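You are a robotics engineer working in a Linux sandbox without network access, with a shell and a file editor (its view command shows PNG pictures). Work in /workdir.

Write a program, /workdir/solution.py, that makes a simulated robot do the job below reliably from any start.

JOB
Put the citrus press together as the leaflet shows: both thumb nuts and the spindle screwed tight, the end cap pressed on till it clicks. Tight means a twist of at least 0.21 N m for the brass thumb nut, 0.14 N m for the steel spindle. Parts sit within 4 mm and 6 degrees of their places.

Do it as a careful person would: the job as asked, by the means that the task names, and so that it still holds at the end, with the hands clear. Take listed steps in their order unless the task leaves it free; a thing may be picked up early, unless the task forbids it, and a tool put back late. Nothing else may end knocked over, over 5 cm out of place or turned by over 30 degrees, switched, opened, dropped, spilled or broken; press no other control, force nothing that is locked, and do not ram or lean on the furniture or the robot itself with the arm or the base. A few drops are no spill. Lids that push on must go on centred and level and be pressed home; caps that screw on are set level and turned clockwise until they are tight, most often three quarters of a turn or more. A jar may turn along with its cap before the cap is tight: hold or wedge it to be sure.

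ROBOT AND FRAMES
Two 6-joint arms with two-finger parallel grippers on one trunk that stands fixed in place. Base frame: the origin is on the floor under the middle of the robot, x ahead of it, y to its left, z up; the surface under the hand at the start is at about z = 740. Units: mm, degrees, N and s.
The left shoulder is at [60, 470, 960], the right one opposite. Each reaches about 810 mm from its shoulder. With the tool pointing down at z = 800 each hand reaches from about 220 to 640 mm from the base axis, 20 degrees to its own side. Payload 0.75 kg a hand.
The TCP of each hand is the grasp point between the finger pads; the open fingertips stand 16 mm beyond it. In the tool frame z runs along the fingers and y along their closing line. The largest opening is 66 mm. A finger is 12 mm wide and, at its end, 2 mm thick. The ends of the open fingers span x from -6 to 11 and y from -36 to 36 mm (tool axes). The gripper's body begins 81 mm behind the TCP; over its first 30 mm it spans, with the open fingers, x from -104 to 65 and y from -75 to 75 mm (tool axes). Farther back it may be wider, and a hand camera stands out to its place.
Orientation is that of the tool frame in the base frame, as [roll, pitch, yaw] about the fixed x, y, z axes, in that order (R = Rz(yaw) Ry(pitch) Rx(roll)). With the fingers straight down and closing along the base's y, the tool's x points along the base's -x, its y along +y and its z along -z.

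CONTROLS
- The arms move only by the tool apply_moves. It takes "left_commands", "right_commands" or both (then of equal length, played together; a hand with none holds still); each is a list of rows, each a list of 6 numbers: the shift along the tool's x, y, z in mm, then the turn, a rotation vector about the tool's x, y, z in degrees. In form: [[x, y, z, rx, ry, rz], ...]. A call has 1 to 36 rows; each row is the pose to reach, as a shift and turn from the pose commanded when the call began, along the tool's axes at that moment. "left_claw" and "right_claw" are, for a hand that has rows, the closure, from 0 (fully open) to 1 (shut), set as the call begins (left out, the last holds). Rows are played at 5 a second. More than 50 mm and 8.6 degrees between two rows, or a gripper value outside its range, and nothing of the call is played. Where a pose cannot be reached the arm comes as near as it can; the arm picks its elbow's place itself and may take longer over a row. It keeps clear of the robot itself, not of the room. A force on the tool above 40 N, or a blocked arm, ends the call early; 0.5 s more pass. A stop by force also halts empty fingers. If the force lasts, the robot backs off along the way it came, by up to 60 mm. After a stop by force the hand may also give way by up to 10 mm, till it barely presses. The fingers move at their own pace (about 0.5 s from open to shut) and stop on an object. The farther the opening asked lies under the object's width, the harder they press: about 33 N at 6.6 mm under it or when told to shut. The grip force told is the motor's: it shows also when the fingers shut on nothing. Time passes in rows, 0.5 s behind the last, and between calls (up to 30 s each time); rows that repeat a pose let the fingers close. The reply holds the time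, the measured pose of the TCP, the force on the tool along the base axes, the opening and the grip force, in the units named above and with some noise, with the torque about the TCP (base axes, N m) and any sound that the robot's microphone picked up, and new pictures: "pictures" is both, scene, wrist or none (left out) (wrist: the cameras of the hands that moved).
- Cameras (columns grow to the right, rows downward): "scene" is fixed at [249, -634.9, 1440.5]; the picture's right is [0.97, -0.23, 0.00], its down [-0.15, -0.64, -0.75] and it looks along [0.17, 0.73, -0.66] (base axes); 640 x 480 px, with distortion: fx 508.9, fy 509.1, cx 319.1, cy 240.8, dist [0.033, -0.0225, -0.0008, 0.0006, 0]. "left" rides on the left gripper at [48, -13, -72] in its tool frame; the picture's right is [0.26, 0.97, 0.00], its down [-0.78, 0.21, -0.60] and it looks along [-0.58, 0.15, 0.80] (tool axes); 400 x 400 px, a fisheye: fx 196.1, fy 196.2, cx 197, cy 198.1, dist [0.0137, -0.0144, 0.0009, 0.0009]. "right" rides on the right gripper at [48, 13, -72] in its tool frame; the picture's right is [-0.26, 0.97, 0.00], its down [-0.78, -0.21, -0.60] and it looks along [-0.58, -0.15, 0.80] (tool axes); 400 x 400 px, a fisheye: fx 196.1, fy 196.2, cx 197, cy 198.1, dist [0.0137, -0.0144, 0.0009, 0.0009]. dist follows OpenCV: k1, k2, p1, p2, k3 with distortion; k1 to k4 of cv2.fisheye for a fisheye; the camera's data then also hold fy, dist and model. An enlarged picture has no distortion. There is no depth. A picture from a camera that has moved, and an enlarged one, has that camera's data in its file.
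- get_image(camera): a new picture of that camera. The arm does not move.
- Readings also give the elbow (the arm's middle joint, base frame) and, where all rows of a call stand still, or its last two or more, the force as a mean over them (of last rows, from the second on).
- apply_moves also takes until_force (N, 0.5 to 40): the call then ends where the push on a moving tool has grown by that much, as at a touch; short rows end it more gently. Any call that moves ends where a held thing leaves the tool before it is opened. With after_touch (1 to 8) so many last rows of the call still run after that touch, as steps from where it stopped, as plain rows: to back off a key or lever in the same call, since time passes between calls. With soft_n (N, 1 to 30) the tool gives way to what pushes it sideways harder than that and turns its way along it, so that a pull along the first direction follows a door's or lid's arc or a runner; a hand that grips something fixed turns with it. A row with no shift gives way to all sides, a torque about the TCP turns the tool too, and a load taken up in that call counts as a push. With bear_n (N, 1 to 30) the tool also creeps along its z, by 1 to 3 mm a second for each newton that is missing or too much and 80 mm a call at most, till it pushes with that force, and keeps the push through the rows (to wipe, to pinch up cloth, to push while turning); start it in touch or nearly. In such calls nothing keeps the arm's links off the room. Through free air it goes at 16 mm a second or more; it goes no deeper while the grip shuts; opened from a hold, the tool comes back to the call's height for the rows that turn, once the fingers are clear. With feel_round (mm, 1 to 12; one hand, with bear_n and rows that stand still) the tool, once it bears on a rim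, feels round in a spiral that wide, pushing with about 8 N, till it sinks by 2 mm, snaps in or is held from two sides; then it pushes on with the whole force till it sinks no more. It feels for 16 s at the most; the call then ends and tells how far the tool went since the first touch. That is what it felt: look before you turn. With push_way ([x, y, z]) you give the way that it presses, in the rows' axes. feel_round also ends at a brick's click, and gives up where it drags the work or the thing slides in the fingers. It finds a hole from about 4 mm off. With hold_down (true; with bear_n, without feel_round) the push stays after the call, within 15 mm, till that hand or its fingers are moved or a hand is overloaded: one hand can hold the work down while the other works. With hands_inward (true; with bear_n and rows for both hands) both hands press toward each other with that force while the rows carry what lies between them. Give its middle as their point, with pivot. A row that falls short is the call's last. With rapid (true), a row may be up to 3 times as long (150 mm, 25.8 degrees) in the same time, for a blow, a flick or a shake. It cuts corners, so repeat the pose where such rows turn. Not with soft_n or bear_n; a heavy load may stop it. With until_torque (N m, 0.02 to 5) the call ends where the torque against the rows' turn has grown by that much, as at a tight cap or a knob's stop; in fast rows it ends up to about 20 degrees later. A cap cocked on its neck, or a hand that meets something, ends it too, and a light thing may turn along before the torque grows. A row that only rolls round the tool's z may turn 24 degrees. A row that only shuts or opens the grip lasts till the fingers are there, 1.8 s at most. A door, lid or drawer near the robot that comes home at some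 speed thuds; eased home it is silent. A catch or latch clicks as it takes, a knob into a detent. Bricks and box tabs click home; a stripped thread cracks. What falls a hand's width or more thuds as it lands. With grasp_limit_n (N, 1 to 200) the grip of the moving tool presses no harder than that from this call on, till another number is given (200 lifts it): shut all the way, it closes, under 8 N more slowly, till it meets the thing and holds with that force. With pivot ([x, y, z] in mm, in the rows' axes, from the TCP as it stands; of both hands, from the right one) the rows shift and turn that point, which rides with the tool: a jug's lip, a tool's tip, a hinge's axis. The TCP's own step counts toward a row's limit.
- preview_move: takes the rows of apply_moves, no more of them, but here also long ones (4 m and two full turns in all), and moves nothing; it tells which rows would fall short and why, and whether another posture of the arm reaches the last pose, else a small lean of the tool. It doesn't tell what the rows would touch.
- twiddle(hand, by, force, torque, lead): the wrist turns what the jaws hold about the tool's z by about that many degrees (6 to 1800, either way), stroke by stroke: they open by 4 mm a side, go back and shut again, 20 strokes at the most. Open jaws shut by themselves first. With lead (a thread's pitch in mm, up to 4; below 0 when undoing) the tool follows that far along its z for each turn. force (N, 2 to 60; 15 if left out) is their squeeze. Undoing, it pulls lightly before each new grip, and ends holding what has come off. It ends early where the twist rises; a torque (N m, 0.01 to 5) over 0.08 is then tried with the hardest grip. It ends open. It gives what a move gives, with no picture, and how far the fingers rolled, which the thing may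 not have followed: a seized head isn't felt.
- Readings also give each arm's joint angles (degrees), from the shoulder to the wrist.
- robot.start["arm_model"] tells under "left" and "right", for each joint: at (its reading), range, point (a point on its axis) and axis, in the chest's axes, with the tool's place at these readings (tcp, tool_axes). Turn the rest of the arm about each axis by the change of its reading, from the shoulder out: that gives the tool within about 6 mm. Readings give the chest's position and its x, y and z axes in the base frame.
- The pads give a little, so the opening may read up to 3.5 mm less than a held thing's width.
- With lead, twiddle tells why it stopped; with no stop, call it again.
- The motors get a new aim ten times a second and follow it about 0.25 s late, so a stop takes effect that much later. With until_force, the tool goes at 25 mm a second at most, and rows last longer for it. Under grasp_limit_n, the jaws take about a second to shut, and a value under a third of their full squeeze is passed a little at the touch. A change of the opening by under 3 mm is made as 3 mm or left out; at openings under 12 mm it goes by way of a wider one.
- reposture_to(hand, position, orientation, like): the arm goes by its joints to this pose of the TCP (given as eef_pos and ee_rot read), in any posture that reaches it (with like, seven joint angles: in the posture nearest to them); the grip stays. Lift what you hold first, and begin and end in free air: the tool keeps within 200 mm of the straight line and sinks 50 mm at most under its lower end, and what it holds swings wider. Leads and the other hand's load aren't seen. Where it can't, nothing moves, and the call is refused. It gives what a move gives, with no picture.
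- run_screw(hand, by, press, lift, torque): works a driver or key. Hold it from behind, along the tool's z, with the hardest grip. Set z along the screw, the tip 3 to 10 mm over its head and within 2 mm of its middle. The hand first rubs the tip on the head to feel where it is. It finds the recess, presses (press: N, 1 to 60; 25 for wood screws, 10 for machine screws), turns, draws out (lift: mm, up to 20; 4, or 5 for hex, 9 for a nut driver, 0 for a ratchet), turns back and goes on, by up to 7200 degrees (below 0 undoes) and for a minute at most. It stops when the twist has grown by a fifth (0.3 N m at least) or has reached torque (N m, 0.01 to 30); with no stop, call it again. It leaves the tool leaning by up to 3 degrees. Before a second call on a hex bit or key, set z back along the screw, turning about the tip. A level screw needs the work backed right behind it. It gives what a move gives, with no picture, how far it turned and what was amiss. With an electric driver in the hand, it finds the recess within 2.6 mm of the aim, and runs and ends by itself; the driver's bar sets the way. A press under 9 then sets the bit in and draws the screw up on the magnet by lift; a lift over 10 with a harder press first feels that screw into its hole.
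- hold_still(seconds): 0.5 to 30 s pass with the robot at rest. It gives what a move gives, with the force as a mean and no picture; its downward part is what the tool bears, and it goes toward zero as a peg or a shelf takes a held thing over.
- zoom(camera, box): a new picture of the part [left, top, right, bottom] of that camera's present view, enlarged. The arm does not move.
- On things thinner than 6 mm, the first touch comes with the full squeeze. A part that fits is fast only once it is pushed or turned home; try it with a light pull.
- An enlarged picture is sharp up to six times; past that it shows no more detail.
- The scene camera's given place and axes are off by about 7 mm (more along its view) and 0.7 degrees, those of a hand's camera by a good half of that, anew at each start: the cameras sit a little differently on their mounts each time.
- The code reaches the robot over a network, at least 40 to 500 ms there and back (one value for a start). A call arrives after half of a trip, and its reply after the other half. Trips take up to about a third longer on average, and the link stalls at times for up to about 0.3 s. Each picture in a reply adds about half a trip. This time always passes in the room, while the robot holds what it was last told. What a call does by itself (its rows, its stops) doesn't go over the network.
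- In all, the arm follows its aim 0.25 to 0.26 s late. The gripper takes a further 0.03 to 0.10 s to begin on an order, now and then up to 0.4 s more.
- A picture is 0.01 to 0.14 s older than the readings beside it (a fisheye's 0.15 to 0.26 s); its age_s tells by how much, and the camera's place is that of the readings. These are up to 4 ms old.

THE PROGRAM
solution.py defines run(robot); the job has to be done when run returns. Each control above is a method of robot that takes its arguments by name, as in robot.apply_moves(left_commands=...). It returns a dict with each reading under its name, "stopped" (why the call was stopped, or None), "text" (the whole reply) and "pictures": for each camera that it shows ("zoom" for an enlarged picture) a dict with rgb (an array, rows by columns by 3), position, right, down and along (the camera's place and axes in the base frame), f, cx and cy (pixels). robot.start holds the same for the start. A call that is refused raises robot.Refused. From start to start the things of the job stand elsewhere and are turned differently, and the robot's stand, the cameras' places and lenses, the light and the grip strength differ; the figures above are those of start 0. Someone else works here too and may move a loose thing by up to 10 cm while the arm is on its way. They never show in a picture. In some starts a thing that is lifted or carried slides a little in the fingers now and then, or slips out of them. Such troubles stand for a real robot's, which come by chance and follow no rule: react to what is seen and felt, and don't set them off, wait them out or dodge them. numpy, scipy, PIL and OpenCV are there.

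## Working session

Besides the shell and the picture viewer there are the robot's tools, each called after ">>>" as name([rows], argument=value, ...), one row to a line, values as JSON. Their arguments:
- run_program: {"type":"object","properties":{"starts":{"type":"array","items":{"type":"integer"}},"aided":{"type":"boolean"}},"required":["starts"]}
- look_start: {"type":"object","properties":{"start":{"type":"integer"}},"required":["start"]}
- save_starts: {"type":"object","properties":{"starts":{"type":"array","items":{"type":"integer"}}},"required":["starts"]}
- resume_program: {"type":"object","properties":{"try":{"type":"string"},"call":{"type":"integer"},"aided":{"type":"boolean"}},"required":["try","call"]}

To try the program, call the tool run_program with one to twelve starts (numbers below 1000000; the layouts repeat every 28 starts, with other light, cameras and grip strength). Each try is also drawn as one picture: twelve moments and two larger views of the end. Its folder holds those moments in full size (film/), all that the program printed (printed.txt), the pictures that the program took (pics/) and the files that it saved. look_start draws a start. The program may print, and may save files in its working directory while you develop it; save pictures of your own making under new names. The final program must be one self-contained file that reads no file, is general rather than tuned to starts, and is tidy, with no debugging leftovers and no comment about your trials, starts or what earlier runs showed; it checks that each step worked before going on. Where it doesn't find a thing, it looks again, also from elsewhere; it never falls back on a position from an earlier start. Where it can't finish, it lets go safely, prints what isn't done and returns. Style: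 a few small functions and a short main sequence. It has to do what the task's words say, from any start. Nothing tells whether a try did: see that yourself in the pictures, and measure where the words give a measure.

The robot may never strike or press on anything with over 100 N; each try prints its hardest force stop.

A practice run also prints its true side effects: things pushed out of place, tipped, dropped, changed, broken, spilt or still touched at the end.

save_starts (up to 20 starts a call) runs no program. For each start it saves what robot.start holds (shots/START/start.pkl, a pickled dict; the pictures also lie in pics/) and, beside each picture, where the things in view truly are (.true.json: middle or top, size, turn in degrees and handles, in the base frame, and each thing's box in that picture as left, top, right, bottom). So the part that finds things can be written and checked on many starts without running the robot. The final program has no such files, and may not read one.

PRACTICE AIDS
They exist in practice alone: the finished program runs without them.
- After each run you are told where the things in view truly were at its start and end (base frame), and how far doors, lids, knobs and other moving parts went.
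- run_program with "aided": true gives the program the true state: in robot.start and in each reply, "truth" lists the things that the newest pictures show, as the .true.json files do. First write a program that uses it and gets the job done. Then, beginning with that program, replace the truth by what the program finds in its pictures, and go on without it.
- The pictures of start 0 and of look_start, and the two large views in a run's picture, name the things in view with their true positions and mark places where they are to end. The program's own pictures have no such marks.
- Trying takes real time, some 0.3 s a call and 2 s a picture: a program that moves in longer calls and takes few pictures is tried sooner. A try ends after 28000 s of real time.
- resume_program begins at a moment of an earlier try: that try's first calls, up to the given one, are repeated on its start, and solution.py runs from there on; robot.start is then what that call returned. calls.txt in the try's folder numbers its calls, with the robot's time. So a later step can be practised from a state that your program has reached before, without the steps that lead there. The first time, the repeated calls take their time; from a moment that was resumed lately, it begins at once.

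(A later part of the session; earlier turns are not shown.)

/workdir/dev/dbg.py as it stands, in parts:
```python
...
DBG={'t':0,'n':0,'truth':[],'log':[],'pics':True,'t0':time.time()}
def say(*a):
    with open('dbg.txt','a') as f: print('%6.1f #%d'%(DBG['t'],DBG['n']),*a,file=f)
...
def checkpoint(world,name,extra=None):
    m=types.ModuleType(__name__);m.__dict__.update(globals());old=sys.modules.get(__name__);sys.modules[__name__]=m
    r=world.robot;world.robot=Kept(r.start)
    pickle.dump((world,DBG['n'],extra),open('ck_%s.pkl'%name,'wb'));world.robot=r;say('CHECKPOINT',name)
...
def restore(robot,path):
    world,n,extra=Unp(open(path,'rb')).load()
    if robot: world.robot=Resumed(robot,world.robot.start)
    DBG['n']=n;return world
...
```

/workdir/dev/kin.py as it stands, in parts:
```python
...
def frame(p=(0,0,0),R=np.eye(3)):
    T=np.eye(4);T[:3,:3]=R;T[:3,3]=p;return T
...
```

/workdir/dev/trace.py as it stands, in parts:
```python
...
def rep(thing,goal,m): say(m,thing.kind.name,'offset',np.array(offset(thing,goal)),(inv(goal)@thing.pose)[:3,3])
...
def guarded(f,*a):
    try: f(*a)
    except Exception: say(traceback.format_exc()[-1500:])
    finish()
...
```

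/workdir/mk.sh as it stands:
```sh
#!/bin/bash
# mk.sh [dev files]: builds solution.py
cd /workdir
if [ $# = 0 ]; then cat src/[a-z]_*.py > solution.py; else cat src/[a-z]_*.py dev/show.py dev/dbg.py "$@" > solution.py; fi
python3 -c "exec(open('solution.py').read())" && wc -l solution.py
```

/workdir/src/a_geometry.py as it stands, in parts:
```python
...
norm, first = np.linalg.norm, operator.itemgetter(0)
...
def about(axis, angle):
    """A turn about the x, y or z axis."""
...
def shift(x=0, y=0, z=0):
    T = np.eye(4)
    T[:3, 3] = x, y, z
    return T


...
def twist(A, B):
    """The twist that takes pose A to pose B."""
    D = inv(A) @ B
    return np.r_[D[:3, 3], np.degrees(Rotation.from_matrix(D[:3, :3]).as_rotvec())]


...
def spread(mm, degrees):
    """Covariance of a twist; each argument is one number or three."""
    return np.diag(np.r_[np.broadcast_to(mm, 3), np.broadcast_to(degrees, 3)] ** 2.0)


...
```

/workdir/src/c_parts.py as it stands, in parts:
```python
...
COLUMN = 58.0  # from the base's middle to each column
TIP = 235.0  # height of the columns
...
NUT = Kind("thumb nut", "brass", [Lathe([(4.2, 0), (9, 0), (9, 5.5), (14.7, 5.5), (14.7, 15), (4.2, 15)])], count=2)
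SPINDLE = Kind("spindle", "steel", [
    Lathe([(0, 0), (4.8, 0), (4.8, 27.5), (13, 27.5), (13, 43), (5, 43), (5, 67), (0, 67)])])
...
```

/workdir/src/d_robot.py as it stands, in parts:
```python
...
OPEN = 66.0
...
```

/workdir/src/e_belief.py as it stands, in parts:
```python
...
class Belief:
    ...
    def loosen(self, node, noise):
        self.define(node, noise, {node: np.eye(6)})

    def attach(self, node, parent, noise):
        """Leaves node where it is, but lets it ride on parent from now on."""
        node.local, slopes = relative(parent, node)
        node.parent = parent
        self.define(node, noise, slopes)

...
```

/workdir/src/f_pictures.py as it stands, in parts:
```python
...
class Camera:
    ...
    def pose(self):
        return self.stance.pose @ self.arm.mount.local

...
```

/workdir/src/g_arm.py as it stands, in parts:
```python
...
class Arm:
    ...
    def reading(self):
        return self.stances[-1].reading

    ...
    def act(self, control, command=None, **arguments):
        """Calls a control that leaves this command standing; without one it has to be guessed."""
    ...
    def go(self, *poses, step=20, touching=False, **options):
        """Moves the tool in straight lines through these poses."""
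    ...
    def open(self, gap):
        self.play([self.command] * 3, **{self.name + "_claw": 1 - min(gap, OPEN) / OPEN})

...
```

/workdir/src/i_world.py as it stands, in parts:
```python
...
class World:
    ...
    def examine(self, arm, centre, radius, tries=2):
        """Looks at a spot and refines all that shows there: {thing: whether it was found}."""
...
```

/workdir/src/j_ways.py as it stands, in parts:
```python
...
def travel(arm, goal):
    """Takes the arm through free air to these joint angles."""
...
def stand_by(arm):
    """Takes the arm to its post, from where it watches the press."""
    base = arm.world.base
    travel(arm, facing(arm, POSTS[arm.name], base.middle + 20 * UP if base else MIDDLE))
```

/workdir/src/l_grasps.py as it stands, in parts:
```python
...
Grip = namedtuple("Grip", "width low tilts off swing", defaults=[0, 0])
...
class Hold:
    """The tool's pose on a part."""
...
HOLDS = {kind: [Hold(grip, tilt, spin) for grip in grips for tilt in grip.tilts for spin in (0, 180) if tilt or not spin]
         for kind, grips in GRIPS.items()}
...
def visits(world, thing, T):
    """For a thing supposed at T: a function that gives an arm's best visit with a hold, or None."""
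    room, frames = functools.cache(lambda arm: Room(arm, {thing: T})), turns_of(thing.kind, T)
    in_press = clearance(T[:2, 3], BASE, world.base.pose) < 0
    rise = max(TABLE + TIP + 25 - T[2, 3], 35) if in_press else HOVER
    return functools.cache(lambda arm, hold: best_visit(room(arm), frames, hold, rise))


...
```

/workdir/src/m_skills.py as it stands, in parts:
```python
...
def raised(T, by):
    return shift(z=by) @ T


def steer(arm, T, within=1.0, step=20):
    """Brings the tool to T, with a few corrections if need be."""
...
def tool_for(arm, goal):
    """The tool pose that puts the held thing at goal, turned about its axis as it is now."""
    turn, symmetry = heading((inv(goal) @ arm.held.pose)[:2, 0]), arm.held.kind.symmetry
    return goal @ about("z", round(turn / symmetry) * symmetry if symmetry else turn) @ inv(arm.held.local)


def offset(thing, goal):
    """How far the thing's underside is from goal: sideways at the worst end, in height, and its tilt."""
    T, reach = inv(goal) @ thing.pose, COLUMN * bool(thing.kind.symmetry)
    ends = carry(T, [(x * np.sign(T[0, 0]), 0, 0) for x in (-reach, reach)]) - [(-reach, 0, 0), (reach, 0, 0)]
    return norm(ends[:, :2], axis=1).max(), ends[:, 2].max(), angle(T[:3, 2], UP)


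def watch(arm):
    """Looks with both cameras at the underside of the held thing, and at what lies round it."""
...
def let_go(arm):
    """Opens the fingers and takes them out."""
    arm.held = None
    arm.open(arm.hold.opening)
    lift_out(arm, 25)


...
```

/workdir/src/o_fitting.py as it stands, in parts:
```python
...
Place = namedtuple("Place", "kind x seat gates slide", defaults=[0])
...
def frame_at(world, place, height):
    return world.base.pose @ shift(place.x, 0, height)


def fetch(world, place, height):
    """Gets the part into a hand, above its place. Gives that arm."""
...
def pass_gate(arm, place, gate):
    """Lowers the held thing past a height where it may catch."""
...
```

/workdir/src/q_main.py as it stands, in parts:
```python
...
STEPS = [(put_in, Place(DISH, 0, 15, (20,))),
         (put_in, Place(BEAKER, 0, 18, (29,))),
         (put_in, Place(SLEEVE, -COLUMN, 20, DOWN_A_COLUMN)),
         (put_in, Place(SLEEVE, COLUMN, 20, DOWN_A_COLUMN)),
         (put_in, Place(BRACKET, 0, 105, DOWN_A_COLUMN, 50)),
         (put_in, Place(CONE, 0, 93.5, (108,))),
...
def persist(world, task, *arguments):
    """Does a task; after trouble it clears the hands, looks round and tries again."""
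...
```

```bash
cd /workdir; grep -v "  look\|    go\|follow\|  cal" runs/026_start1/dbg.txt | cut -c1-420 | tail -n +8
```

```text
1140.5 #859 CHECKPOINT spring+
1140.5 #859 PICK press plate left [379. 326.] -> [411. 122. 908.] tilt 0 cost 2.4
1156.1 #870   held gap 55.3 in hand [-1.65 -0.04  0.71 -0.23  0.31 -0.  ]
1169.8 #886  gate 235 press plate offset [ 1.24 -7.77  0.31] [-0.15  1.13 -7.92]
1178.2 #897  gate 206.5 press plate offset [ 1.25 -8.03  0.12] [ 0.82  0.78 -8.12]
1195.3 #909 DONE press plate offset [0.64 1.21 0.09] [-0.61 -0.05  1.12]
1195.3 #909 CHECKPOINT plate
1195.3 #909 PICK bridge left [296. 346.] -> [411. 122. 946.] tilt 0 cost 1.7
1210.1 #919   held gap 29.7 in hand [-0.07 -0.09 -0.17 -0.73  0.67 -0.  ]
1224.1 #937  gate 235 bridge offset [ 1.61 -7.16  0.22] [-0.81  1.3  -7.23]
1239.4 #949 DONE bridge offset [0.8  1.   0.34] [ 0.67 -0.16  0.93]
1239.4 #949 CHECKPOINT bridge
1239.4 #949 PICK thumb nut left [284.  16.] -> [432. 176. 969.] tilt 0 cost 1.4
1259.1 #959   held gap 28.8 in hand [-0.69 -0.2   0.19 -0.71  0.57 -0.  ]
1273.2 #970  gate 236 thumb nut offset [ 0.67 -7.2   0.53] [ 0.35 -0.57 -7.2 ]
1283.9 #979 DONE thumb nut offset [ 0.56 -0.19  0.69] [-0.38 -0.42 -0.19]
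1283.9 #979 CHECKPOINT nut+
1289.5 #983 AT thumb nut offset [  0.63 229.08   0.25] [ -0.27  -0.56 229.08]
1292.2 #986 AT thumb nut offset [  0.49 228.87   0.53] [ -0.15  -0.46 228.87]
1330.5 #989 TWIDDLE 360 1.5 (['fingers rolled: 360.0', 'strokes: 4'], {'stopped': None, 'fingers rolled': 360.0, 'strokes': 4}) dq [ 0.48 -0.23  1.19 -0.88 -1.32 -1.55] dz -4.312179065753753 gap 65.9 [0.4, -0.4, -0.3] [-0.02, 0.01, -0.02]
1330.5 #991 AT thumb nut offset [  0.43 227.92   0.73] [ -0.23  -0.36 227.92]
1382.0 #994 twiddle STOPPED the grip shut on nothing
1382.0 #994 TWIDDLE 720 1.5 (['fingers rolled: 170.0', 'strokes: 2', 'stopped: the grip shut on nothing'], {'stopped': 'the grip shut on nothing', 'fingers rolled': 170.0, 'strokes': 2}) dq [  0.67  -0.39   3.17  -0.41  -4.46 -10.07] dz -13.602722218604754 gap 31.1 [0.9, 1.3, 0.9] [0.04, -0.1, -0.11]
1382.0 #996 AT thumb nut offset [  0.78 227.16   0.96] [  0.74  -0.25 227.16]
1412.7 #1002 twiddle STOPPED the twist at the wrist rose to the torque asked for
1412.7 #1002 TWIDDLE 720 1.5 (['fingers rolled: 79.0', 'strokes: 3', 'stopped: the twist at the wrist rose to the torque asked for'], {'stopped': 'the twist at the wrist rose to the torque asked for', 'fingers rolled': 79.0, 'strokes': 3}) dq [  0.58  -2.98   7.06  -1.23 -10.39 115.53] dz -11.887505086907254 gap 63.7 [0.2, -1.1, 0.7] [0.04, 0.08, -0.01]
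1412.7 #1004 AT thumb nut offset [  1.92 225.65   0.77] [  1.08  -1.59 225.65]
1471.3 #1007 twiddle STOPPED the grip shut on nothing
1471.3 #1007 TWIDDLE 1080 1.5 (['fingers rolled: 250.0', 'strokes: 2', 'stopped: the grip shut on nothing'], {'stopped': 'the grip shut on nothing', 'fingers rolled': 250.0, 'strokes': 2}) dq [   1.     -0.02    2.2    -0.26   -2.94 -110.99] dz -11.329106222707537 gap 33.7 [4.4, -0.2, 0.4] [0.17, 0.23, -0.06]
1471.3 #1009 AT thumb nut offset [  3.55 226.09   0.65] [  1.84  -3.04 226.09]
1502.4 #1015 twiddle STOPPED the grip shut on nothing
1502.4 #1015 TWIDDLE 1800 1.5 (['fingers rolled: 0.0', 'strokes: 1', 'stopped: the grip shut on nothing'], {'stopped': 'the grip shut on nothing', 'fingers rolled': 0.0, 'strokes': 1}) dq [  1.05  -4.6    8.17  -0.21 -10.27   6.03] dz -4.014597537926761 gap 33.7 [0.2, 1.6, -1.1] [0.08, -0.1, -0.1]
1502.4 #1017 AT thumb nut offset [  3.54 220.5    0.65] [  1.84  -3.03 220.5 ]
1513.1 #1023 twiddle STOPPED the jaws are shut, and hold nothing
1513.1 #1023 TWIDDLE 1800 1.5 (['fingers rolled: 0.0', 'strokes: 0', 'stopped: the jaws are shut, and hold nothing'], {'stopped': 'the jaws are shut, and hold nothing', 'fingers rolled': 0.0, 'strokes': 0}) dq [-0.12 -0.09  0.15  0.05  0.09  0.37] dz -0.07492911907365851 gap 31.7 [4.7, 5.6, -2.3] [0.23, 0.08, -0.22]
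1513.1 #1025 AT thumb nut offset [  5.72 227.44   0.91] [  1.13  -5.61 227.44]
1523.8 #1031 twiddle STOPPED the jaws are shut, and hold nothing
1523.8 #1031 TWIDDLE 1800 1.5 (['fingers rolled: 0.0', 'strokes: 0', 'stopped: the jaws are shut, and hold nothing'], {'stopped': 'the jaws are shut, and hold nothing', 'fingers rolled': 0.0, 'strokes': 0}) dq [-0.03  0.04  0.01  0.06  0.06 -0.03] dz -0.3880779005626209 gap 0.0 [-2.8, 1.6, 0.8] [-0.1, -0.09, 0.0]
1523.8 #1033 AT thumb nut offset [  5.28 220.63   0.92] [  1.1   -5.16 220.63]
1533.7 #1039 twiddle STOPPED the jaws are shut, and hold nothing
1533.7 #1039 TWIDDLE 1800 1.5 (['fingers rolled: 0.0', 'strokes: 0', 'stopped: the jaws are shut, and hold nothing'], {'stopped': 'the jaws are shut, and hold nothing', 'fingers rolled': 0.0, 'strokes': 0}) dq [ 0.67  0.98 -0.27  0.6   2.2  -0.29] dz -6.3097778883163755 gap 0.0 [-6.3, 1.7, 1.3] [-0.07, -0.13, -0.04]
1533.7 #1041 AT thumb nut offset [  5.36 220.61   0.95] [  1.13  -5.24 220.61]
1544.6 #1048 AT thumb nut offset [  5.35 220.53   0.95] [  1.12  -5.23 220.53]
1544.6 #1048 CHECKPOINT tight58
1544.6 #1048 PICK thumb nut left [545. 165.] -> [391.  68. 969.] tilt 25 cost 2.7
1566.5 #1062   held gap 28.4 in hand [-0.83  0.02 -1.25  0.14  1.   -0.06]
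1578.7 #1072  gate 236 thumb nut offset [ 0.76 -7.34  1.16] [ 0.11 -0.75 -7.34]
1589.9 #1081 DONE thumb nut offset [ 0.42 -0.69  0.7 ] [ 0.31 -0.28 -0.69]
1589.9 #1081 CHECKPOINT nut-
1596.1 #1085 AT thumb nut offset [  1.85 228.13   0.71] [  1.83  -0.27 228.13]
1600.8 #1089 AT thumb nut offset [  2.01 228.33   0.19] [  2.    -0.17 228.33]
1667.2 #1095 twiddle STOPPED the twist at the wrist rose to the torque asked for
1667.2 #1095 TWIDDLE 360 1.5 (['fingers rolled: 180.0', 'strokes: 4', 'stopped: the twist at the wrist rose to the torque asked for'], {'stopped': 'the twist at the wrist rose to the torque asked for', 'fingers rolled': 180.0, 'strokes': 4}) dq [ -0.3   -0.52   6.2    0.57  -5.61 127.49] dz -27.395649552596183 gap 66.1 [0.3, -0.1, 0.1] [-0.08, -0.04, 0.0]
1667.2 #1097 AT thumb nut offset [  2.54 227.55   0.26] [  2.52  -0.29 227.55]
1741.3 #1100 twiddle STOPPED the arm has no room for the strokes
1741.3 #1100 TWIDDLE 720 1.5 (['fingers rolled: 52.0', 'strokes: 4', 'stopped: the arm has no room for the strokes'], {'stopped': 'the arm has no room for the strokes', 'fingers rolled': 52.0, 'strokes': 4}) dq [ 0.55 -0.43  3.08  0.36 -3.03 23.95] dz -12.248991062464597 gap 26.8 [-2.5, 2.6, 0.8] [0.0, 0.01, -0.05]
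1741.3 #1102 AT thumb nut offset [  2.89 226.86   0.52] [  2.88  -0.21 226.86]
1817.3 #1108 TWIDDLE 720 1.5 (['fingers rolled: 391.0', 'strokes: 4'], {'stopped': None, 'fingers rolled': 391.0, 'strokes': 4}) dq [-1.57 -4.36  6.51  0.02 -7.37 41.43] dz 5.9115143260473815 gap 65.9 [-0.3, 0.8, 0.4] [-0.01, -0.01, -0.03]
1817.3 #1110 AT thumb nut offset [  2.89 223.86   0.52] [  2.88  -0.21 223.86]
1900.5 #1113 twiddle STOPPED the grip shut on nothing
1900.5 #1113 TWIDDLE 1080 1.5 (['fingers rolled: 11.0', 'strokes: 2', 'stopped: the grip shut on nothing'], {'stopped': 'the grip shut on nothing', 'fingers rolled': 11.0, 'strokes': 2}) dq [-2.2  -0.37  2.4   0.61 -2.97  7.88] dz -9.133829657489287 gap 32.6 [3.7, -3.8, 0.4] [-0.01, 0.11, 0.11]
1900.5 #1115 AT thumb nut offset [  2.89 220.5    0.52] [  2.88  -0.21 220.5 ]
1970.3 #1121 twiddle STOPPED the arm has no room for the strokes
1970.3 #1121 TWIDDLE 1800 1.5 (['fingers rolled: 2.0', 'strokes: 3', 'stopped: the arm has no room for the strokes'], {'stopped': 'the arm has no room for the strokes', 'fingers rolled': 2.0, 'strokes': 3}) dq [ -1.91  -3.03   5.7    2.12  -6.99 -24.34] dz -1.9782543594294566 gap 29.0 [2.1, -7.4, 1.5] [0.05, 0.05, -0.03]
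1970.3 #1123 AT thumb nut offset [  3.99 246.78   1.35] [  3.26  -2.3  246.78]
1976.4 #1125 apply_moves STOPPED stopped in row 4 (left hand): the held thing left the tool; the commanded pose is now the measured one
1976.4 #1125 Traceback (most recent call last):
  File "solution.py", line 2016, in guarded
    try: f(*a)
         ~^^^^
  File "solution.py", line 2053, in main
    persist(world,put_in,place);tighten(world,place,220.5,.3,1.5);checkpoint(world,'tight%d'%x)
                                ~~~~~~~^^^^^^^^^^^^^^^^^^^^^^^^^^
  File "solution.py", line 2045, in tighten
    steer(arm,T,1.5,8)
    ~~~~~^^^^^^^^^^^^^
  File "solution.py", line 1504, in steer
    arm.go(T, step=step)
    ~~~~~~^^^^^^^^^^^^^^
  File "solution.py", line 1985, in go
    A=self.pose;_go(self,*poses,**k)
                ~~~^^^^^^^^^^^^^^^^^
  File "solution.py", line 929, in go
    ~~~~~~~~~~~^^^^^^^^^^^^^^^^^^^^^^^^^^^^^^^
    ~~~~~~~^^^^^^^^^^^^^^^^^^^^^^^^
    self.play(commands + commands[-1:], **options)
    ~~~~~~~~~^^^^^^^^^^^^^^^^^^^^^^^^^^^^^^^^^^^^^
  File "solution.py", line 898, in play
    raise Trouble(why)
<run_path>.Trouble: stopped in row 4 (left hand): the held thing left the tool; the commanded pose is now the measured one

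1976.4 #1125 real 1207 s cpu 75 s
```

```bash
cd /workdir
cat > dev/r4.py <<'EOF'
TRIES=2
def height_of(world,thing,place):
    world.belief.loosen(thing,spread((.3,.3,1.5),(1,1,0.1)))
    for a in world.arms[::-1]: world.examine(a,thing.middle,thing.kind.bounds.radius+10,4)
    rep(thing,frame_at(world,place,0),'AT');return offset(thing,frame_at(world,place,0))[1]
def roll(arm,to,step,gap,wait=3,**options):
    by=to-arm.command[5]
    rows=[[0,0,0,0,0,float(a)] for a in np.r_[[0]*wait,np.linspace(0,by,int(abs(by)/step)+2)[1:],by]]
    q0=arm.reading;want=arm.command+[0,0,0,0,0,by]
    r=arm.act('apply_moves',want,**{arm.name+'_commands':rows,arm.name+'_claw':1-gap/OPEN},**options)
    say('ROLL',round(by),step,gap,options,'dq',arm.reading-q0,'lag %.1f'%(want[5]-arm.reading[5]),'gap',arm.gap,r['left_grasp_force'],'F',r['left_ft_force'],'M',r['left_ft_torque'])
    return r['stopped'],arm.reading[5]-q0[5]
def tighten(world,place,seat,pitch,limit):
    thing=min(world.things,key=lambda t:norm(t.pose[:3,3]-frame_at(world,place,place.seat)[:3,3])+1000*(t.kind is not place.kind))
    arm=world.arms[0];hold=Hold(Grip(HOLDS[place.kind][0].width,6.5 if place.kind is NUT else 33,0),0,0);h=offset(thing,frame_at(world,place,0))[1]
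    true=thing.local;thing.local=shift(place.x,0,h)
    visit=visits(world,thing,thing.pose)(arm,hold);T=visit.frame@hold.pose;thing.local=true
    travel(arm,visit.above);arm.open(hold.opening);arm.hold=hold
    height_of(world,thing,place);steer(arm,raised(T,12),1.5);height_of(world,thing,place);steer(arm,T,1,8)
    def centre():
        T=frame_at(world,place,h)@hold.pose;return T@about('z',twist(T,arm.pose)[5])
    for k in range(24):
        roll(arm,-155,22,hold.width+12)
        h=height_of(world,thing,place);steer(arm,centre(),1.2,8)
        stopped,by=roll(arm,155,22,0,4,until_torque=.15,grasp_limit_n=limit)
        thing.local=raised(thing.local,-pitch*by/360)
        if stopped or abs(DBG['r']['left_ft_torque'][2])>.15: break
    arm.go(centre(),touching=True)
    roll(arm,-60,22,hold.width+12)
    h=height_of(world,thing,place);steer(arm,centre(),1.2,8)
    roll(arm,arm.command[5]+1,2,0,6,grasp_limit_n=200)
    for k in range(12):
        roll(arm,arm.command[5]+3,2,0,0)
        if abs(DBG['r']['left_ft_torque'][2])>(.9 if place.x<0 else .5): break
    roll(arm,arm.reading[5],2,0,0)
    let_go(arm);stand_by(arm);height_of(world,thing,place)
def run(robot):
    def main():
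        world=restore(robot,'/workdir/runs/023_start1/ck_spring-.pkl')
        for step in STEPS[11:]: persist(world,*step)
        for x in (COLUMN,-COLUMN):
            place=Place(NUT,x,229.2,(TIP+1,))
            persist(world,put_in,place);tighten(world,place,220.5,1.25,15 if x>0 else 200);checkpoint(world,'tight%d'%x)
        place=Place(SPINDLE,0,214,(220.5,))
        arm=fetch(world,place,place.seat);at=functools.partial(frame_at,world,place)
        pass_gate(arm,place,220.5)
        for h in (212,209,206,203):
            arm.go(tool_for(arm,at(h)),step=3,touching=True);watch(arm);rep(arm.held,at(0),'SPINDLE at')
            if offset(arm.held,at(h))[1]>2: break
        thing=arm.held;place=place._replace(seat=offset(thing,at(0))[1])
        world.belief.attach(thing,world.base,spread(1,1.5));let_go(arm);stand_by(arm)
        world.belief.loosen(thing,spread(1,6));height_of(world,thing,place);checkpoint(world,'spindle_in')
        tighten(world,place,193,1.5,15);checkpoint(world,'spindle_tight')
    guarded(main)
EOF
./mk.sh dev/trace.py dev/r4.py
```

```text
2076 solution.py
```

>>> resume_program(try="023_start1", call=795)

```text
start 1: the program ran to its end; ended at 1729 s after 422 calls; force stops 0; side effects: none; picture: runs/027_start1/film.png
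truly, at the start (base frame, mm): press base middle [449.0, 123.0, 857.0], turned -88.0 degrees; black drip dish middle [628.0, 314.0, 747.0], turned -85.0 degrees; juice beaker middle [708.0, 296.0, 770.0], turned 82.0 degrees; wide red bracket middle [539.0, 308.0, 744.0], turned -92.0 degrees; juice cone middle [352.0, -39.0, 754.0], turned -156.0 degrees; brass pip sieve middle [295.0, -163.0, 748.0], turned -110.0 degrees; ribbed reamer middle [314.0, -246.0, 757.0], turned -56.0 degrees; black sleeve middle [642.0, -131.0, 782.0], turned 98.0 degrees; return spring middle [519.0, -287.0, 767.0], turned 11.0 degrees; black sleeve middle [548.0, -28.0, 782.0], turned 60.0 degrees; return spring middle [385.0, -222.0, 767.0], turned 22.0 degrees; domed press plate middle [381.0, 322.0, 751.0], turned -88.0 degrees; narrow red bridge middle [299.0, 342.0, 747.0], turned -78.0 degrees; black handwheel middle [336.0, 193.0, 746.0], turned 79.0 degrees; brass thumb nut middle [357.0, 115.0, 747.0], turned 83.0 degrees; brass thumb nut middle [546.0, 162.0, 747.0], turned 58.0 degrees
truly, at the end (base frame, mm): press base middle [405.0, 116.0, 857.0], turned -111.0 degrees; black drip dish middle [405.0, 114.0, 761.0], turned -64.0 degrees; juice beaker middle [406.0, 114.0, 788.0], turned 89.0 degrees; wide red bracket middle [405.0, 115.0, 849.0], turned 69.0 degrees; juice cone middle [403.0, 115.0, 847.0], turned -146.0 degrees; brass pip sieve middle [402.0, 114.0, 863.0], turned -39.0 degrees; ribbed reamer middle [401.0, 115.0, 885.0], turned -102.0 degrees; black sleeve middle [426.0, 170.0, 802.0], turned -174.0 degrees; return spring middle [519.0, -287.0, 767.0], turned 11.0 degrees; black sleeve middle [384.0, 62.0, 802.0], turned 43.0 degrees; return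 spring middle [384.0, 61.0, 880.0], turned 91.0 degrees; domed press plate middle [381.0, 322.0, 751.0], turned -88.0 degrees; narrow red bridge middle [405.0, 116.0, 954.0], turned -111.0 degrees; black handwheel middle [305.0, 185.0, 746.0], turned 79.0 degrees; brass thumb nut middle [426.0, 170.0, 968.0], turned -176.0 degrees; brass thumb nut middle [384.0, 61.0, 968.0], turned 103.0 degrees
```

```bash
cd /workdir; grep -v "  look\|    go\|follow\|  cal" runs/027_start1/dbg.txt | sed "s/'until_torque'/ut/; s/'grasp_limit_n'/gl/; s/thumb nut offset//" | cut -c1-190 | tail -n +8 | grep -v "ROLL -3[01]" | head -110
```

```text
1127.2 #861  gate 236  [ 0.09 -6.55  0.37] [-0.02  0.09 -6.55]
1138.4 #870 DONE  [0.37 0.   0.7 ] [-0.27 -0.25  0.  ]
1138.4 #870 CHECKPOINT nut+
1144.0 #874 AT  [  1.15 229.78   0.18] [ -0.    -1.15 229.78]
1148.1 #878 AT  [  0.49 229.     0.65] [ -0.02  -0.49 229.  ]
1154.0 #880 ROLL -138 22 41.4 {} dq [   0.07    0.22    0.43   -0.1    -0.33 -138.01] lag -0.1 gap 41.8 0.1 F [-0.1, 0.4, 0.2] M [0.0, 0.0, -0.01]
1154.0 #882 AT  [  0.62 229.16   0.94] [  0.05  -0.62 229.16]
1163.8 #886 ROLL 310 22 0 {ut: 0.15, gl: 15} dq [  0.     0.36  -0.38  -0.1    0.13 309.63] lag 0.6 gap 29.0 14.4 F [-4.8, 3.1, -0.5] M [-0.18, -0.01, 0.05]
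1168.5 #889 AT  [  0.74 228.19   1.13] [ -0.1   -0.73 228.19]
1175.8 #891 ROLL 310 22 0 {ut: 0.15, gl: 15} dq [  0.01  -0.23   0.29  -0.07  -0.25 308.96] lag 0.6 gap 29.0 13.2 F [2.1, -2.3, -2.3] M [-0.1, -0.11, 0.04]
1180.3 #894 AT  [  0.48 227.06   0.65] [ -0.08  -0.47 227.06]
1188.9 #897 ROLL 310 22 0 {ut: 0.15, gl: 15} dq [ -0.01  -0.33   0.46  -0.24  -0.36 309.57] lag 0.5 gap 29.3 13.5 F [5.6, -4.1, -0.7] M [-0.07, 0.02, 0.03]
1193.6 #900 AT  [  0.43 225.99   0.59] [ -0.1   -0.41 225.99]
1200.7 #902 ROLL 310 22 0 {ut: 0.15, gl: 15} dq [  0.07   0.54  -0.61  -0.11   0.28 309.28] lag 0.5 gap 29.3 14.4 F [-4.6, 2.3, -0.2] M [-0.05, -0.05, 0.04]
1205.4 #905 AT  [  0.52 224.86   1.18] [ -0.14  -0.5  224.86]
1212.8 #907 ROLL 310 22 0 {ut: 0.15, gl: 15} dq [ -0.15  -0.04   0.05  -0.01  -0.16 308.97] lag 0.6 gap 29.0 13.7 F [5.2, -4.4, -0.8] M [0.09, 0.11, 0.03]
1217.5 #910 AT  [  0.48 223.77   1.4 ] [ -0.14  -0.46 223.77]
1225.0 #912 ROLL 310 22 0 {ut: 0.15, gl: 15} dq [ -0.19   0.41  -0.54   0.22   0.44 309.17] lag 0.5 gap 28.6 14.6 F [-3.2, 2.6, 1.4] M [-0.04, 0.06, 0.04]
1229.7 #915 AT  [  0.47 222.68   1.35] [ -0.2   -0.42 222.68]
1236.8 #917 ROLL 309 22 0 {ut: 0.15, gl: 15} dq [  0.01  -0.18   0.09   0.17  -0.15 309.12] lag 0.5 gap 29.0 13.5 F [8.4, -6.0, -0.1] M [0.07, -0.01, 0.09]
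1241.5 #920 AT  [  0.44 221.55   1.22] [ -0.18  -0.41 221.55]
1246.2 #922 apply_moves STOPPED stopped in row 7 (left hand): the torque grew by the amount asked; the commanded pose is now the measured one
1246.2 #922 ROLL 310 22 0 {ut: 0.15, gl: 15} dq [ 0.2   0.14 -0.14  0.17 -0.14 34.63] lag 275.2 gap 29.2 14.2 F [0.2, -1.5, 0.6] M [0.04, 0.1, -0.1]
1249.6 #924 ROLL 61 22 41.4 {} dq [-0.29 -0.03 -0.83 -0.33  0.41 60.36] lag 1.1 gap 41.9 0.0 F [-1.4, 0.1, -0.4] M [0.01, 0.05, 0.03]
1249.6 #926 AT  [  0.21 221.5    0.41] [ -0.16  -0.14 221.5 ]
1256.5 #930 ROLL 1 2 0 {gl: 200} dq [-0.05 -0.01  0.02 -0.06 -0.31  0.06] lag 1.1 gap 28.6 25.2 F [-0.2, -0.7, -0.5] M [-0.22, -0.11, 0.06]
1257.7 #931 ROLL 3 2 0 {} dq [-0.   -0.02  0.04 -0.03 -0.05  2.1 ] lag 2.0 gap 28.6 25.0 F [-0.1, -1.2, 1.6] M [-0.05, -0.13, 0.26]
1259.0 #932 ROLL 3 2 0 {} dq [-0.    0.01 -0.03 -0.04  0.06  2.79] lag 2.2 gap 28.6 25.3 F [-1.0, -1.4, 0.4] M [-0.03, -0.1, 0.33]
1260.2 #933 ROLL 3 2 0 {} dq [-0.02  0.04 -0.05 -0.    0.09  2.57] lag 2.6 gap 28.8 25.2 F [0.0, -1.6, 5.4] M [-0.07, 0.0, 0.31]
1261.5 #934 ROLL 3 2 0 {} dq [-0.01 -0.02  0.05  0.02 -0.02  2.99] lag 2.6 gap 28.8 24.9 F [-1.6, 0.6, 4.2] M [-0.04, -0.05, 0.33]
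1262.8 #935 ROLL 3 2 0 {} dq [-0.06 -0.    0.03 -0.01  0.13  3.14] lag 2.5 gap 29.0 24.6 F [-2.0, 0.4, 6.6] M [0.04, -0.02, 0.3]
1264.0 #936 ROLL 3 2 0 {} dq [-0.09  0.01 -0.02  0.06  0.18  4.1 ] lag 1.4 gap 28.6 24.8 F [-2.5, 0.5, 7.4] M [0.04, -0.02, 0.16]
1265.3 #937 ROLL 3 2 0 {} dq [-0.05  0.01 -0.02  0.07  0.14  2.34] lag 2.0 gap 28.4 24.9 F [-4.4, 2.0, 8.9] M [0.14, 0.02, 0.2]
1266.6 #938 ROLL 3 2 0 {} dq [ 0.01 -0.04  0.06 -0.08  0.03  2.81] lag 2.2 gap 28.4 25.3 F [-5.2, 3.0, 7.8] M [0.08, -0.05, 0.25]
1267.8 #939 ROLL 3 2 0 {} dq [ 0.   -0.05  0.1  -0.1   0.06  3.11] lag 2.1 gap 28.4 24.7 F [-4.6, 1.2, 6.5] M [0.05, -0.06, 0.32]
1269.1 #940 ROLL 3 2 0 {} dq [-0.    0.01 -0.01 -0.01  0.07  2.29] lag 2.8 gap 28.4 25.2 F [-3.9, 1.9, 8.9] M [0.13, 0.17, 0.32]
1270.3 #941 ROLL 3 2 0 {} dq [-0.   -0.08  0.08  0.1  -0.04  5.11] lag 0.7 gap 27.4 25.6 F [-5.4, 3.0, 6.7] M [0.15, -0.06, 0.1]
1271.6 #942 ROLL 3 2 0 {} dq [ 0.04  0.01 -0.05 -0.03  0.14  2.53] lag 1.2 gap 27.2 24.6 F [-6.6, 2.4, 7.0] M [0.17, 0.01, 0.15]
1272.7 #943 ROLL -1 2 0 {} dq [-0.   -0.    0.    0.    0.    0.09] lag -0.1 gap 27.0 25.3 F [-3.6, 1.2, 8.7] M [0.19, 0.09, -0.03]
1281.6 #950 AT  [  0.25 221.32   0.34] [ -0.17  -0.18 221.32]
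1281.6 #950 CHECKPOINT tight58
1281.6 #950 PICK thumb nut left [545. 165.] -> [390.  69. 969.] tilt 25 cost 2.7
1300.8 #963   held gap 28.6 in hand [-1.23 -0.02 -0.2  -0.16  0.8   0.07]
1316.5 #976  gate 236  [ 0.6  -7.68  0.53] [-0.37 -0.47 -7.68]
1328.0 #985 DONE  [ 0.36 -0.66  0.13] [-0.31 -0.2  -0.66]
1328.0 #985 CHECKPOINT nut-
1334.1 #989 AT  [  0.02 228.37   0.37] [  0.01  -0.02 228.37]
1339.5 #995 AT  [  0.12 228.44   0.46] [ -0.09   0.07 228.44]
1345.1 #997 ROLL -185 22 41.4 {} dq [   0.09   -0.08   -0.22   -0.21    0.31 -185.55] lag -0.2 gap 41.6 0.1 F [0.2, -0.4, -1.4] M [-0.14, -0.03, 0.0]
1345.1 #999 AT  [  0.08 228.52   0.68] [ -0.05  -0.07 228.52]
1352.2 #1001 ROLL 310 22 0 {ut: 0.15, gl: 200} dq [ -0.28  -0.6    1.14  -0.02  -0.51 309.29] lag 0.5 gap 28.8 25.1 F [2.1, -3.4, -0.8] M [0.08, 0.12, 0.05]
1356.9 #1004 AT  [  0.24 227.45   0.57] [ -0.23   0.08 227.45]
1366.2 #1008 ROLL 310 22 0 {ut: 0.15, gl: 200} dq [ -0.5   -0.3    0.58  -0.21   0.56 309.36] lag 0.4 gap 28.6 24.8 F [-3.2, 2.3, -0.8] M [0.01, 0.0, 0.01]
1370.8 #1011 AT  [  0.25 226.36   0.57] [ -0.22   0.1  226.36]
1382.9 #1016 ROLL 309 22 0 {ut: 0.15, gl: 200} dq [ -0.15   0.15   0.05   0.02  -0.29 308.98] lag 0.3 gap 27.2 24.7 F [1.7, -3.1, 6.3] M [0.21, 0.02, 0.05]
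1387.5 #1019 AT  [  0.25 225.32   0.57] [ -0.23   0.09 225.32]
1399.6 #1025 ROLL 309 22 0 {ut: 0.15, gl: 200} dq [ -0.35   0.01   0.37  -0.17   0.18 309.15] lag 0.3 gap 28.6 25.1 F [-6.9, 4.1, 0.7] M [0.02, -0.09, 0.07]
1404.2 #1028 AT  [  0.25 224.26   0.57] [ -0.23   0.09 224.26]
1416.7 #1034 ROLL 310 22 0 {ut: 0.15, gl: 200} dq [ -0.22  -0.63   1.09  -0.34  -1.21 308.87] lag 0.6 gap 28.6 24.8 F [1.8, -7.7, -1.1] M [-0.04, 0.02, 0.03]
1421.5 #1037 AT  [  0.65 224.05   1.1 ] [ -0.41   0.5  224.05]
1430.3 #1040 ROLL 310 22 0 {ut: 0.15, gl: 200} dq [ -0.19   0.21  -0.17  -0.12   0.21 310.12] lag 0.4 gap 28.6 24.9 F [0.0, -0.5, 7.8] M [0.18, 0.1, 0.04]
1435.0 #1043 AT  [  0.63 223.29   0.87] [ -0.43   0.46 223.29]
1446.7 #1049 ROLL 309 22 0 {ut: 0.15, gl: 200} dq [ -0.19   0.19  -0.08   0.16   0.06 308.64] lag 0.6 gap 29.0 25.2 F [-2.2, 2.9, 1.4] M [0.0, -0.12, 0.05]
1451.2 #1052 AT  [  0.53 222.43   0.96] [ -0.45   0.29 222.43]
1457.5 #1053 ROLL 310 22 0 {ut: 0.15, gl: 200} dq [ -0.01   0.21  -0.16  -0.12  -0.02 309.15] lag 0.5 gap 29.2 25.3 F [-0.5, -0.5, 1.3] M [0.15, -0.02, 0.03]
1462.2 #1056 AT  [  0.56 221.42   0.93] [ -0.51   0.24 221.42]
1471.3 #1061 apply_moves STOPPED stopped in row 13 (left hand): the torque grew by the amount asked; the commanded pose is now the measured one
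1471.3 #1061 ROLL 309 22 0 {ut: 0.15, gl: 200} dq [ -0.11   0.24  -0.35   0.03   0.15 145.87] lag 163.7 gap 28.8 24.8 F [2.3, -2.4, 0.9] M [0.02, 0.11, -0.23]
1474.7 #1063 ROLL -52 22 41.4 {} dq [  0.97  -0.    -0.95   0.03   0.38 -52.61] lag 1.6 gap 41.6 0.0 F [-0.7, 1.3, -2.5] M [-0.06, 0.01, -0.01]
1474.7 #1065 AT  [  0.76 221.22   1.73] [ -0.74   0.15 221.22]
1484.2 #1071 ROLL 1 2 0 {gl: 200} dq [-0.05  0.03 -0.04 -0.    0.01  0.15] lag 0.9 gap 29.0 24.8 F [6.3, -6.9, 3.5] M [0.11, 0.02, 0.11]
1485.5 #1072 ROLL 3 2 0 {} dq [-0.05 -0.12  0.23  0.09 -0.21  3.36] lag 0.6 gap 28.8 25.3 F [2.7, -3.1, 0.6] M [-0.08, -0.11, 0.09]
1486.7 #1073 ROLL 3 2 0 {} dq [ 0.   -0.05  0.15 -0.12 -0.03  2.3 ] lag 1.3 gap 28.6 24.6 F [2.4, -3.9, 2.3] M [0.0, -0.09, 0.17]
1488.0 #1074 ROLL 3 2 0 {} dq [-0.04 -0.08  0.18  0.11 -0.16  2.87] lag 1.4 gap 28.6 24.6 F [4.0, -5.3, 3.2] M [0.04, 0.09, 0.23]
1489.2 #1075 ROLL 3 2 0 {} dq [-0.03  0.01 -0.02 -0.    0.09  2.46] lag 1.9 gap 28.6 24.8 F [1.4, -3.4, 0.5] M [-0.02, 0.11, 0.24]
1490.5 #1076 ROLL 3 2 0 {} dq [-0.06  0.02 -0.1   0.07  0.14  3.04] lag 1.9 gap 28.6 24.5 F [0.2, -1.6, 3.6] M [-0.08, -0.01, 0.27]
1491.8 #1077 ROLL 3 2 0 {} dq [-0.11  0.   -0.01  0.13  0.25  4.28] lag 0.6 gap 28.4 25.2 F [-1.3, -0.5, -0.1] M [-0.18, 0.03, 0.1]
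1493.0 #1078 ROLL 3 2 0 {} dq [ 0.02 -0.04  0.08 -0.14  0.06  2.61] lag 1.0 gap 28.3 26.1 F [-1.4, 1.3, 2.7] M [-0.05, -0.05, 0.16]
1494.3 #1079 ROLL 3 2 0 {} dq [-0.06 -0.07  0.15  0.06  0.08  2.45] lag 1.6 gap 28.3 24.6 F [-2.7, 2.3, 0.7] M [-0.06, -0.05, 0.24]
1495.6 #1080 ROLL 3 2 0 {} dq [-0.    0.03 -0.08 -0.06  0.23  2.88] lag 1.7 gap 28.3 25.0 F [-3.9, 3.7, -0.8] M [-0.1, -0.06, 0.26]
1496.8 #1081 ROLL 3 2 0 {} dq [ 0.03  0.01 -0.03 -0.03  0.14  4.13] lag 0.6 gap 27.7 24.8 F [-3.5, 3.2, 2.2] M [-0.1, 0.0, 0.1]
1498.1 #1082 ROLL 3 2 0 {} dq [-0.04 -0.01  0.04  0.08  0.12  2.46] lag 1.1 gap 27.5 25.1 F [-2.6, 1.6, 5.6] M [0.16, 0.11, 0.13]
1499.4 #1083 ROLL 3 2 0 {} dq [ 0.05 -0.09  0.13 -0.01 -0.2   2.37] lag 1.7 gap 27.2 24.7 F [-0.5, -0.9, 7.1] M [0.15, 0.11, 0.2]
1500.4 #1084 ROLL -2 2 0 {} dq [-0.01  0.01  0.03 -0.05  0.07  0.09] lag -0.1 gap 27.2 24.7 F [-5.8, 7.4, 0.2] M [-0.09, -0.05, 0.08]
1512.2 #1091 AT  [  0.55 220.82   0.83] [ -0.53   0.13 220.82]
1512.2 #1091 CHECKPOINT tight-58
1512.2 #1091 PICK end cap left [307. 103.] -> [480. 285. 740.] tilt 0 cost 3.5
1537.1 #1103   held gap 18.5 in hand [-0.21  0.25 -1.12  0.69  1.02  0.01]
1561.2 #1115 PICK end cap left [480. 285.] -> [480. 285. 740.] tilt 0 cost 2.2
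1581.3 #1126   held gap 18.5 in hand [-0.08  0.25 -0.58  0.43  0.86  0.  ]
1595.4 #1136 PICK end cap left [480. 286.] -> [480. 285. 740.] tilt 0 cost 2.2
1615.6 #1147   held gap 18.7 in hand [-0.26  0.21 -0.74  0.36  0.4   0.  ]
1629.5 #1157 PICK end cap left [480. 285.] -> [480. 285. 740.] tilt 0 cost 2.2
1648.8 #1167   held gap 18.7 in hand [0.66 0.23 0.17 0.49 0.62 0.  ]
1662.7 #1177 PICK end cap left [479. 284.] -> [480. 285. 740.] tilt 0 cost 2.2
1682.0 #1187   held gap 18.7 in hand [ 0.29  0.18 -0.81  0.4   0.49  0.  ]
1696.1 #1197 PICK end cap left [480. 286.] -> [480. 285. 740.] tilt 0 cost 2.2
1715.4 #1207   held gap 18.7 in hand [-0.28  0.22 -0.59  0.43  0.74  0.  ]
1729.2 #1217 Traceback (most recent call last):
  File "solution.py", line 2016, in guarded
    try: f(*a)
         ~^^^^
  File "solution.py", line 2067, in main
    arm=fetch(world,place,place.seat);at=functools.partial(frame_at,world,place)
  File "solution.py", line 1764, in fetch
    raise Trouble(f"the {place.kind.name} did not get to its place")
<run_path>.Trouble: the spindle did not get to its place

1729.2 #1217 real 810 s cpu 82 s
```

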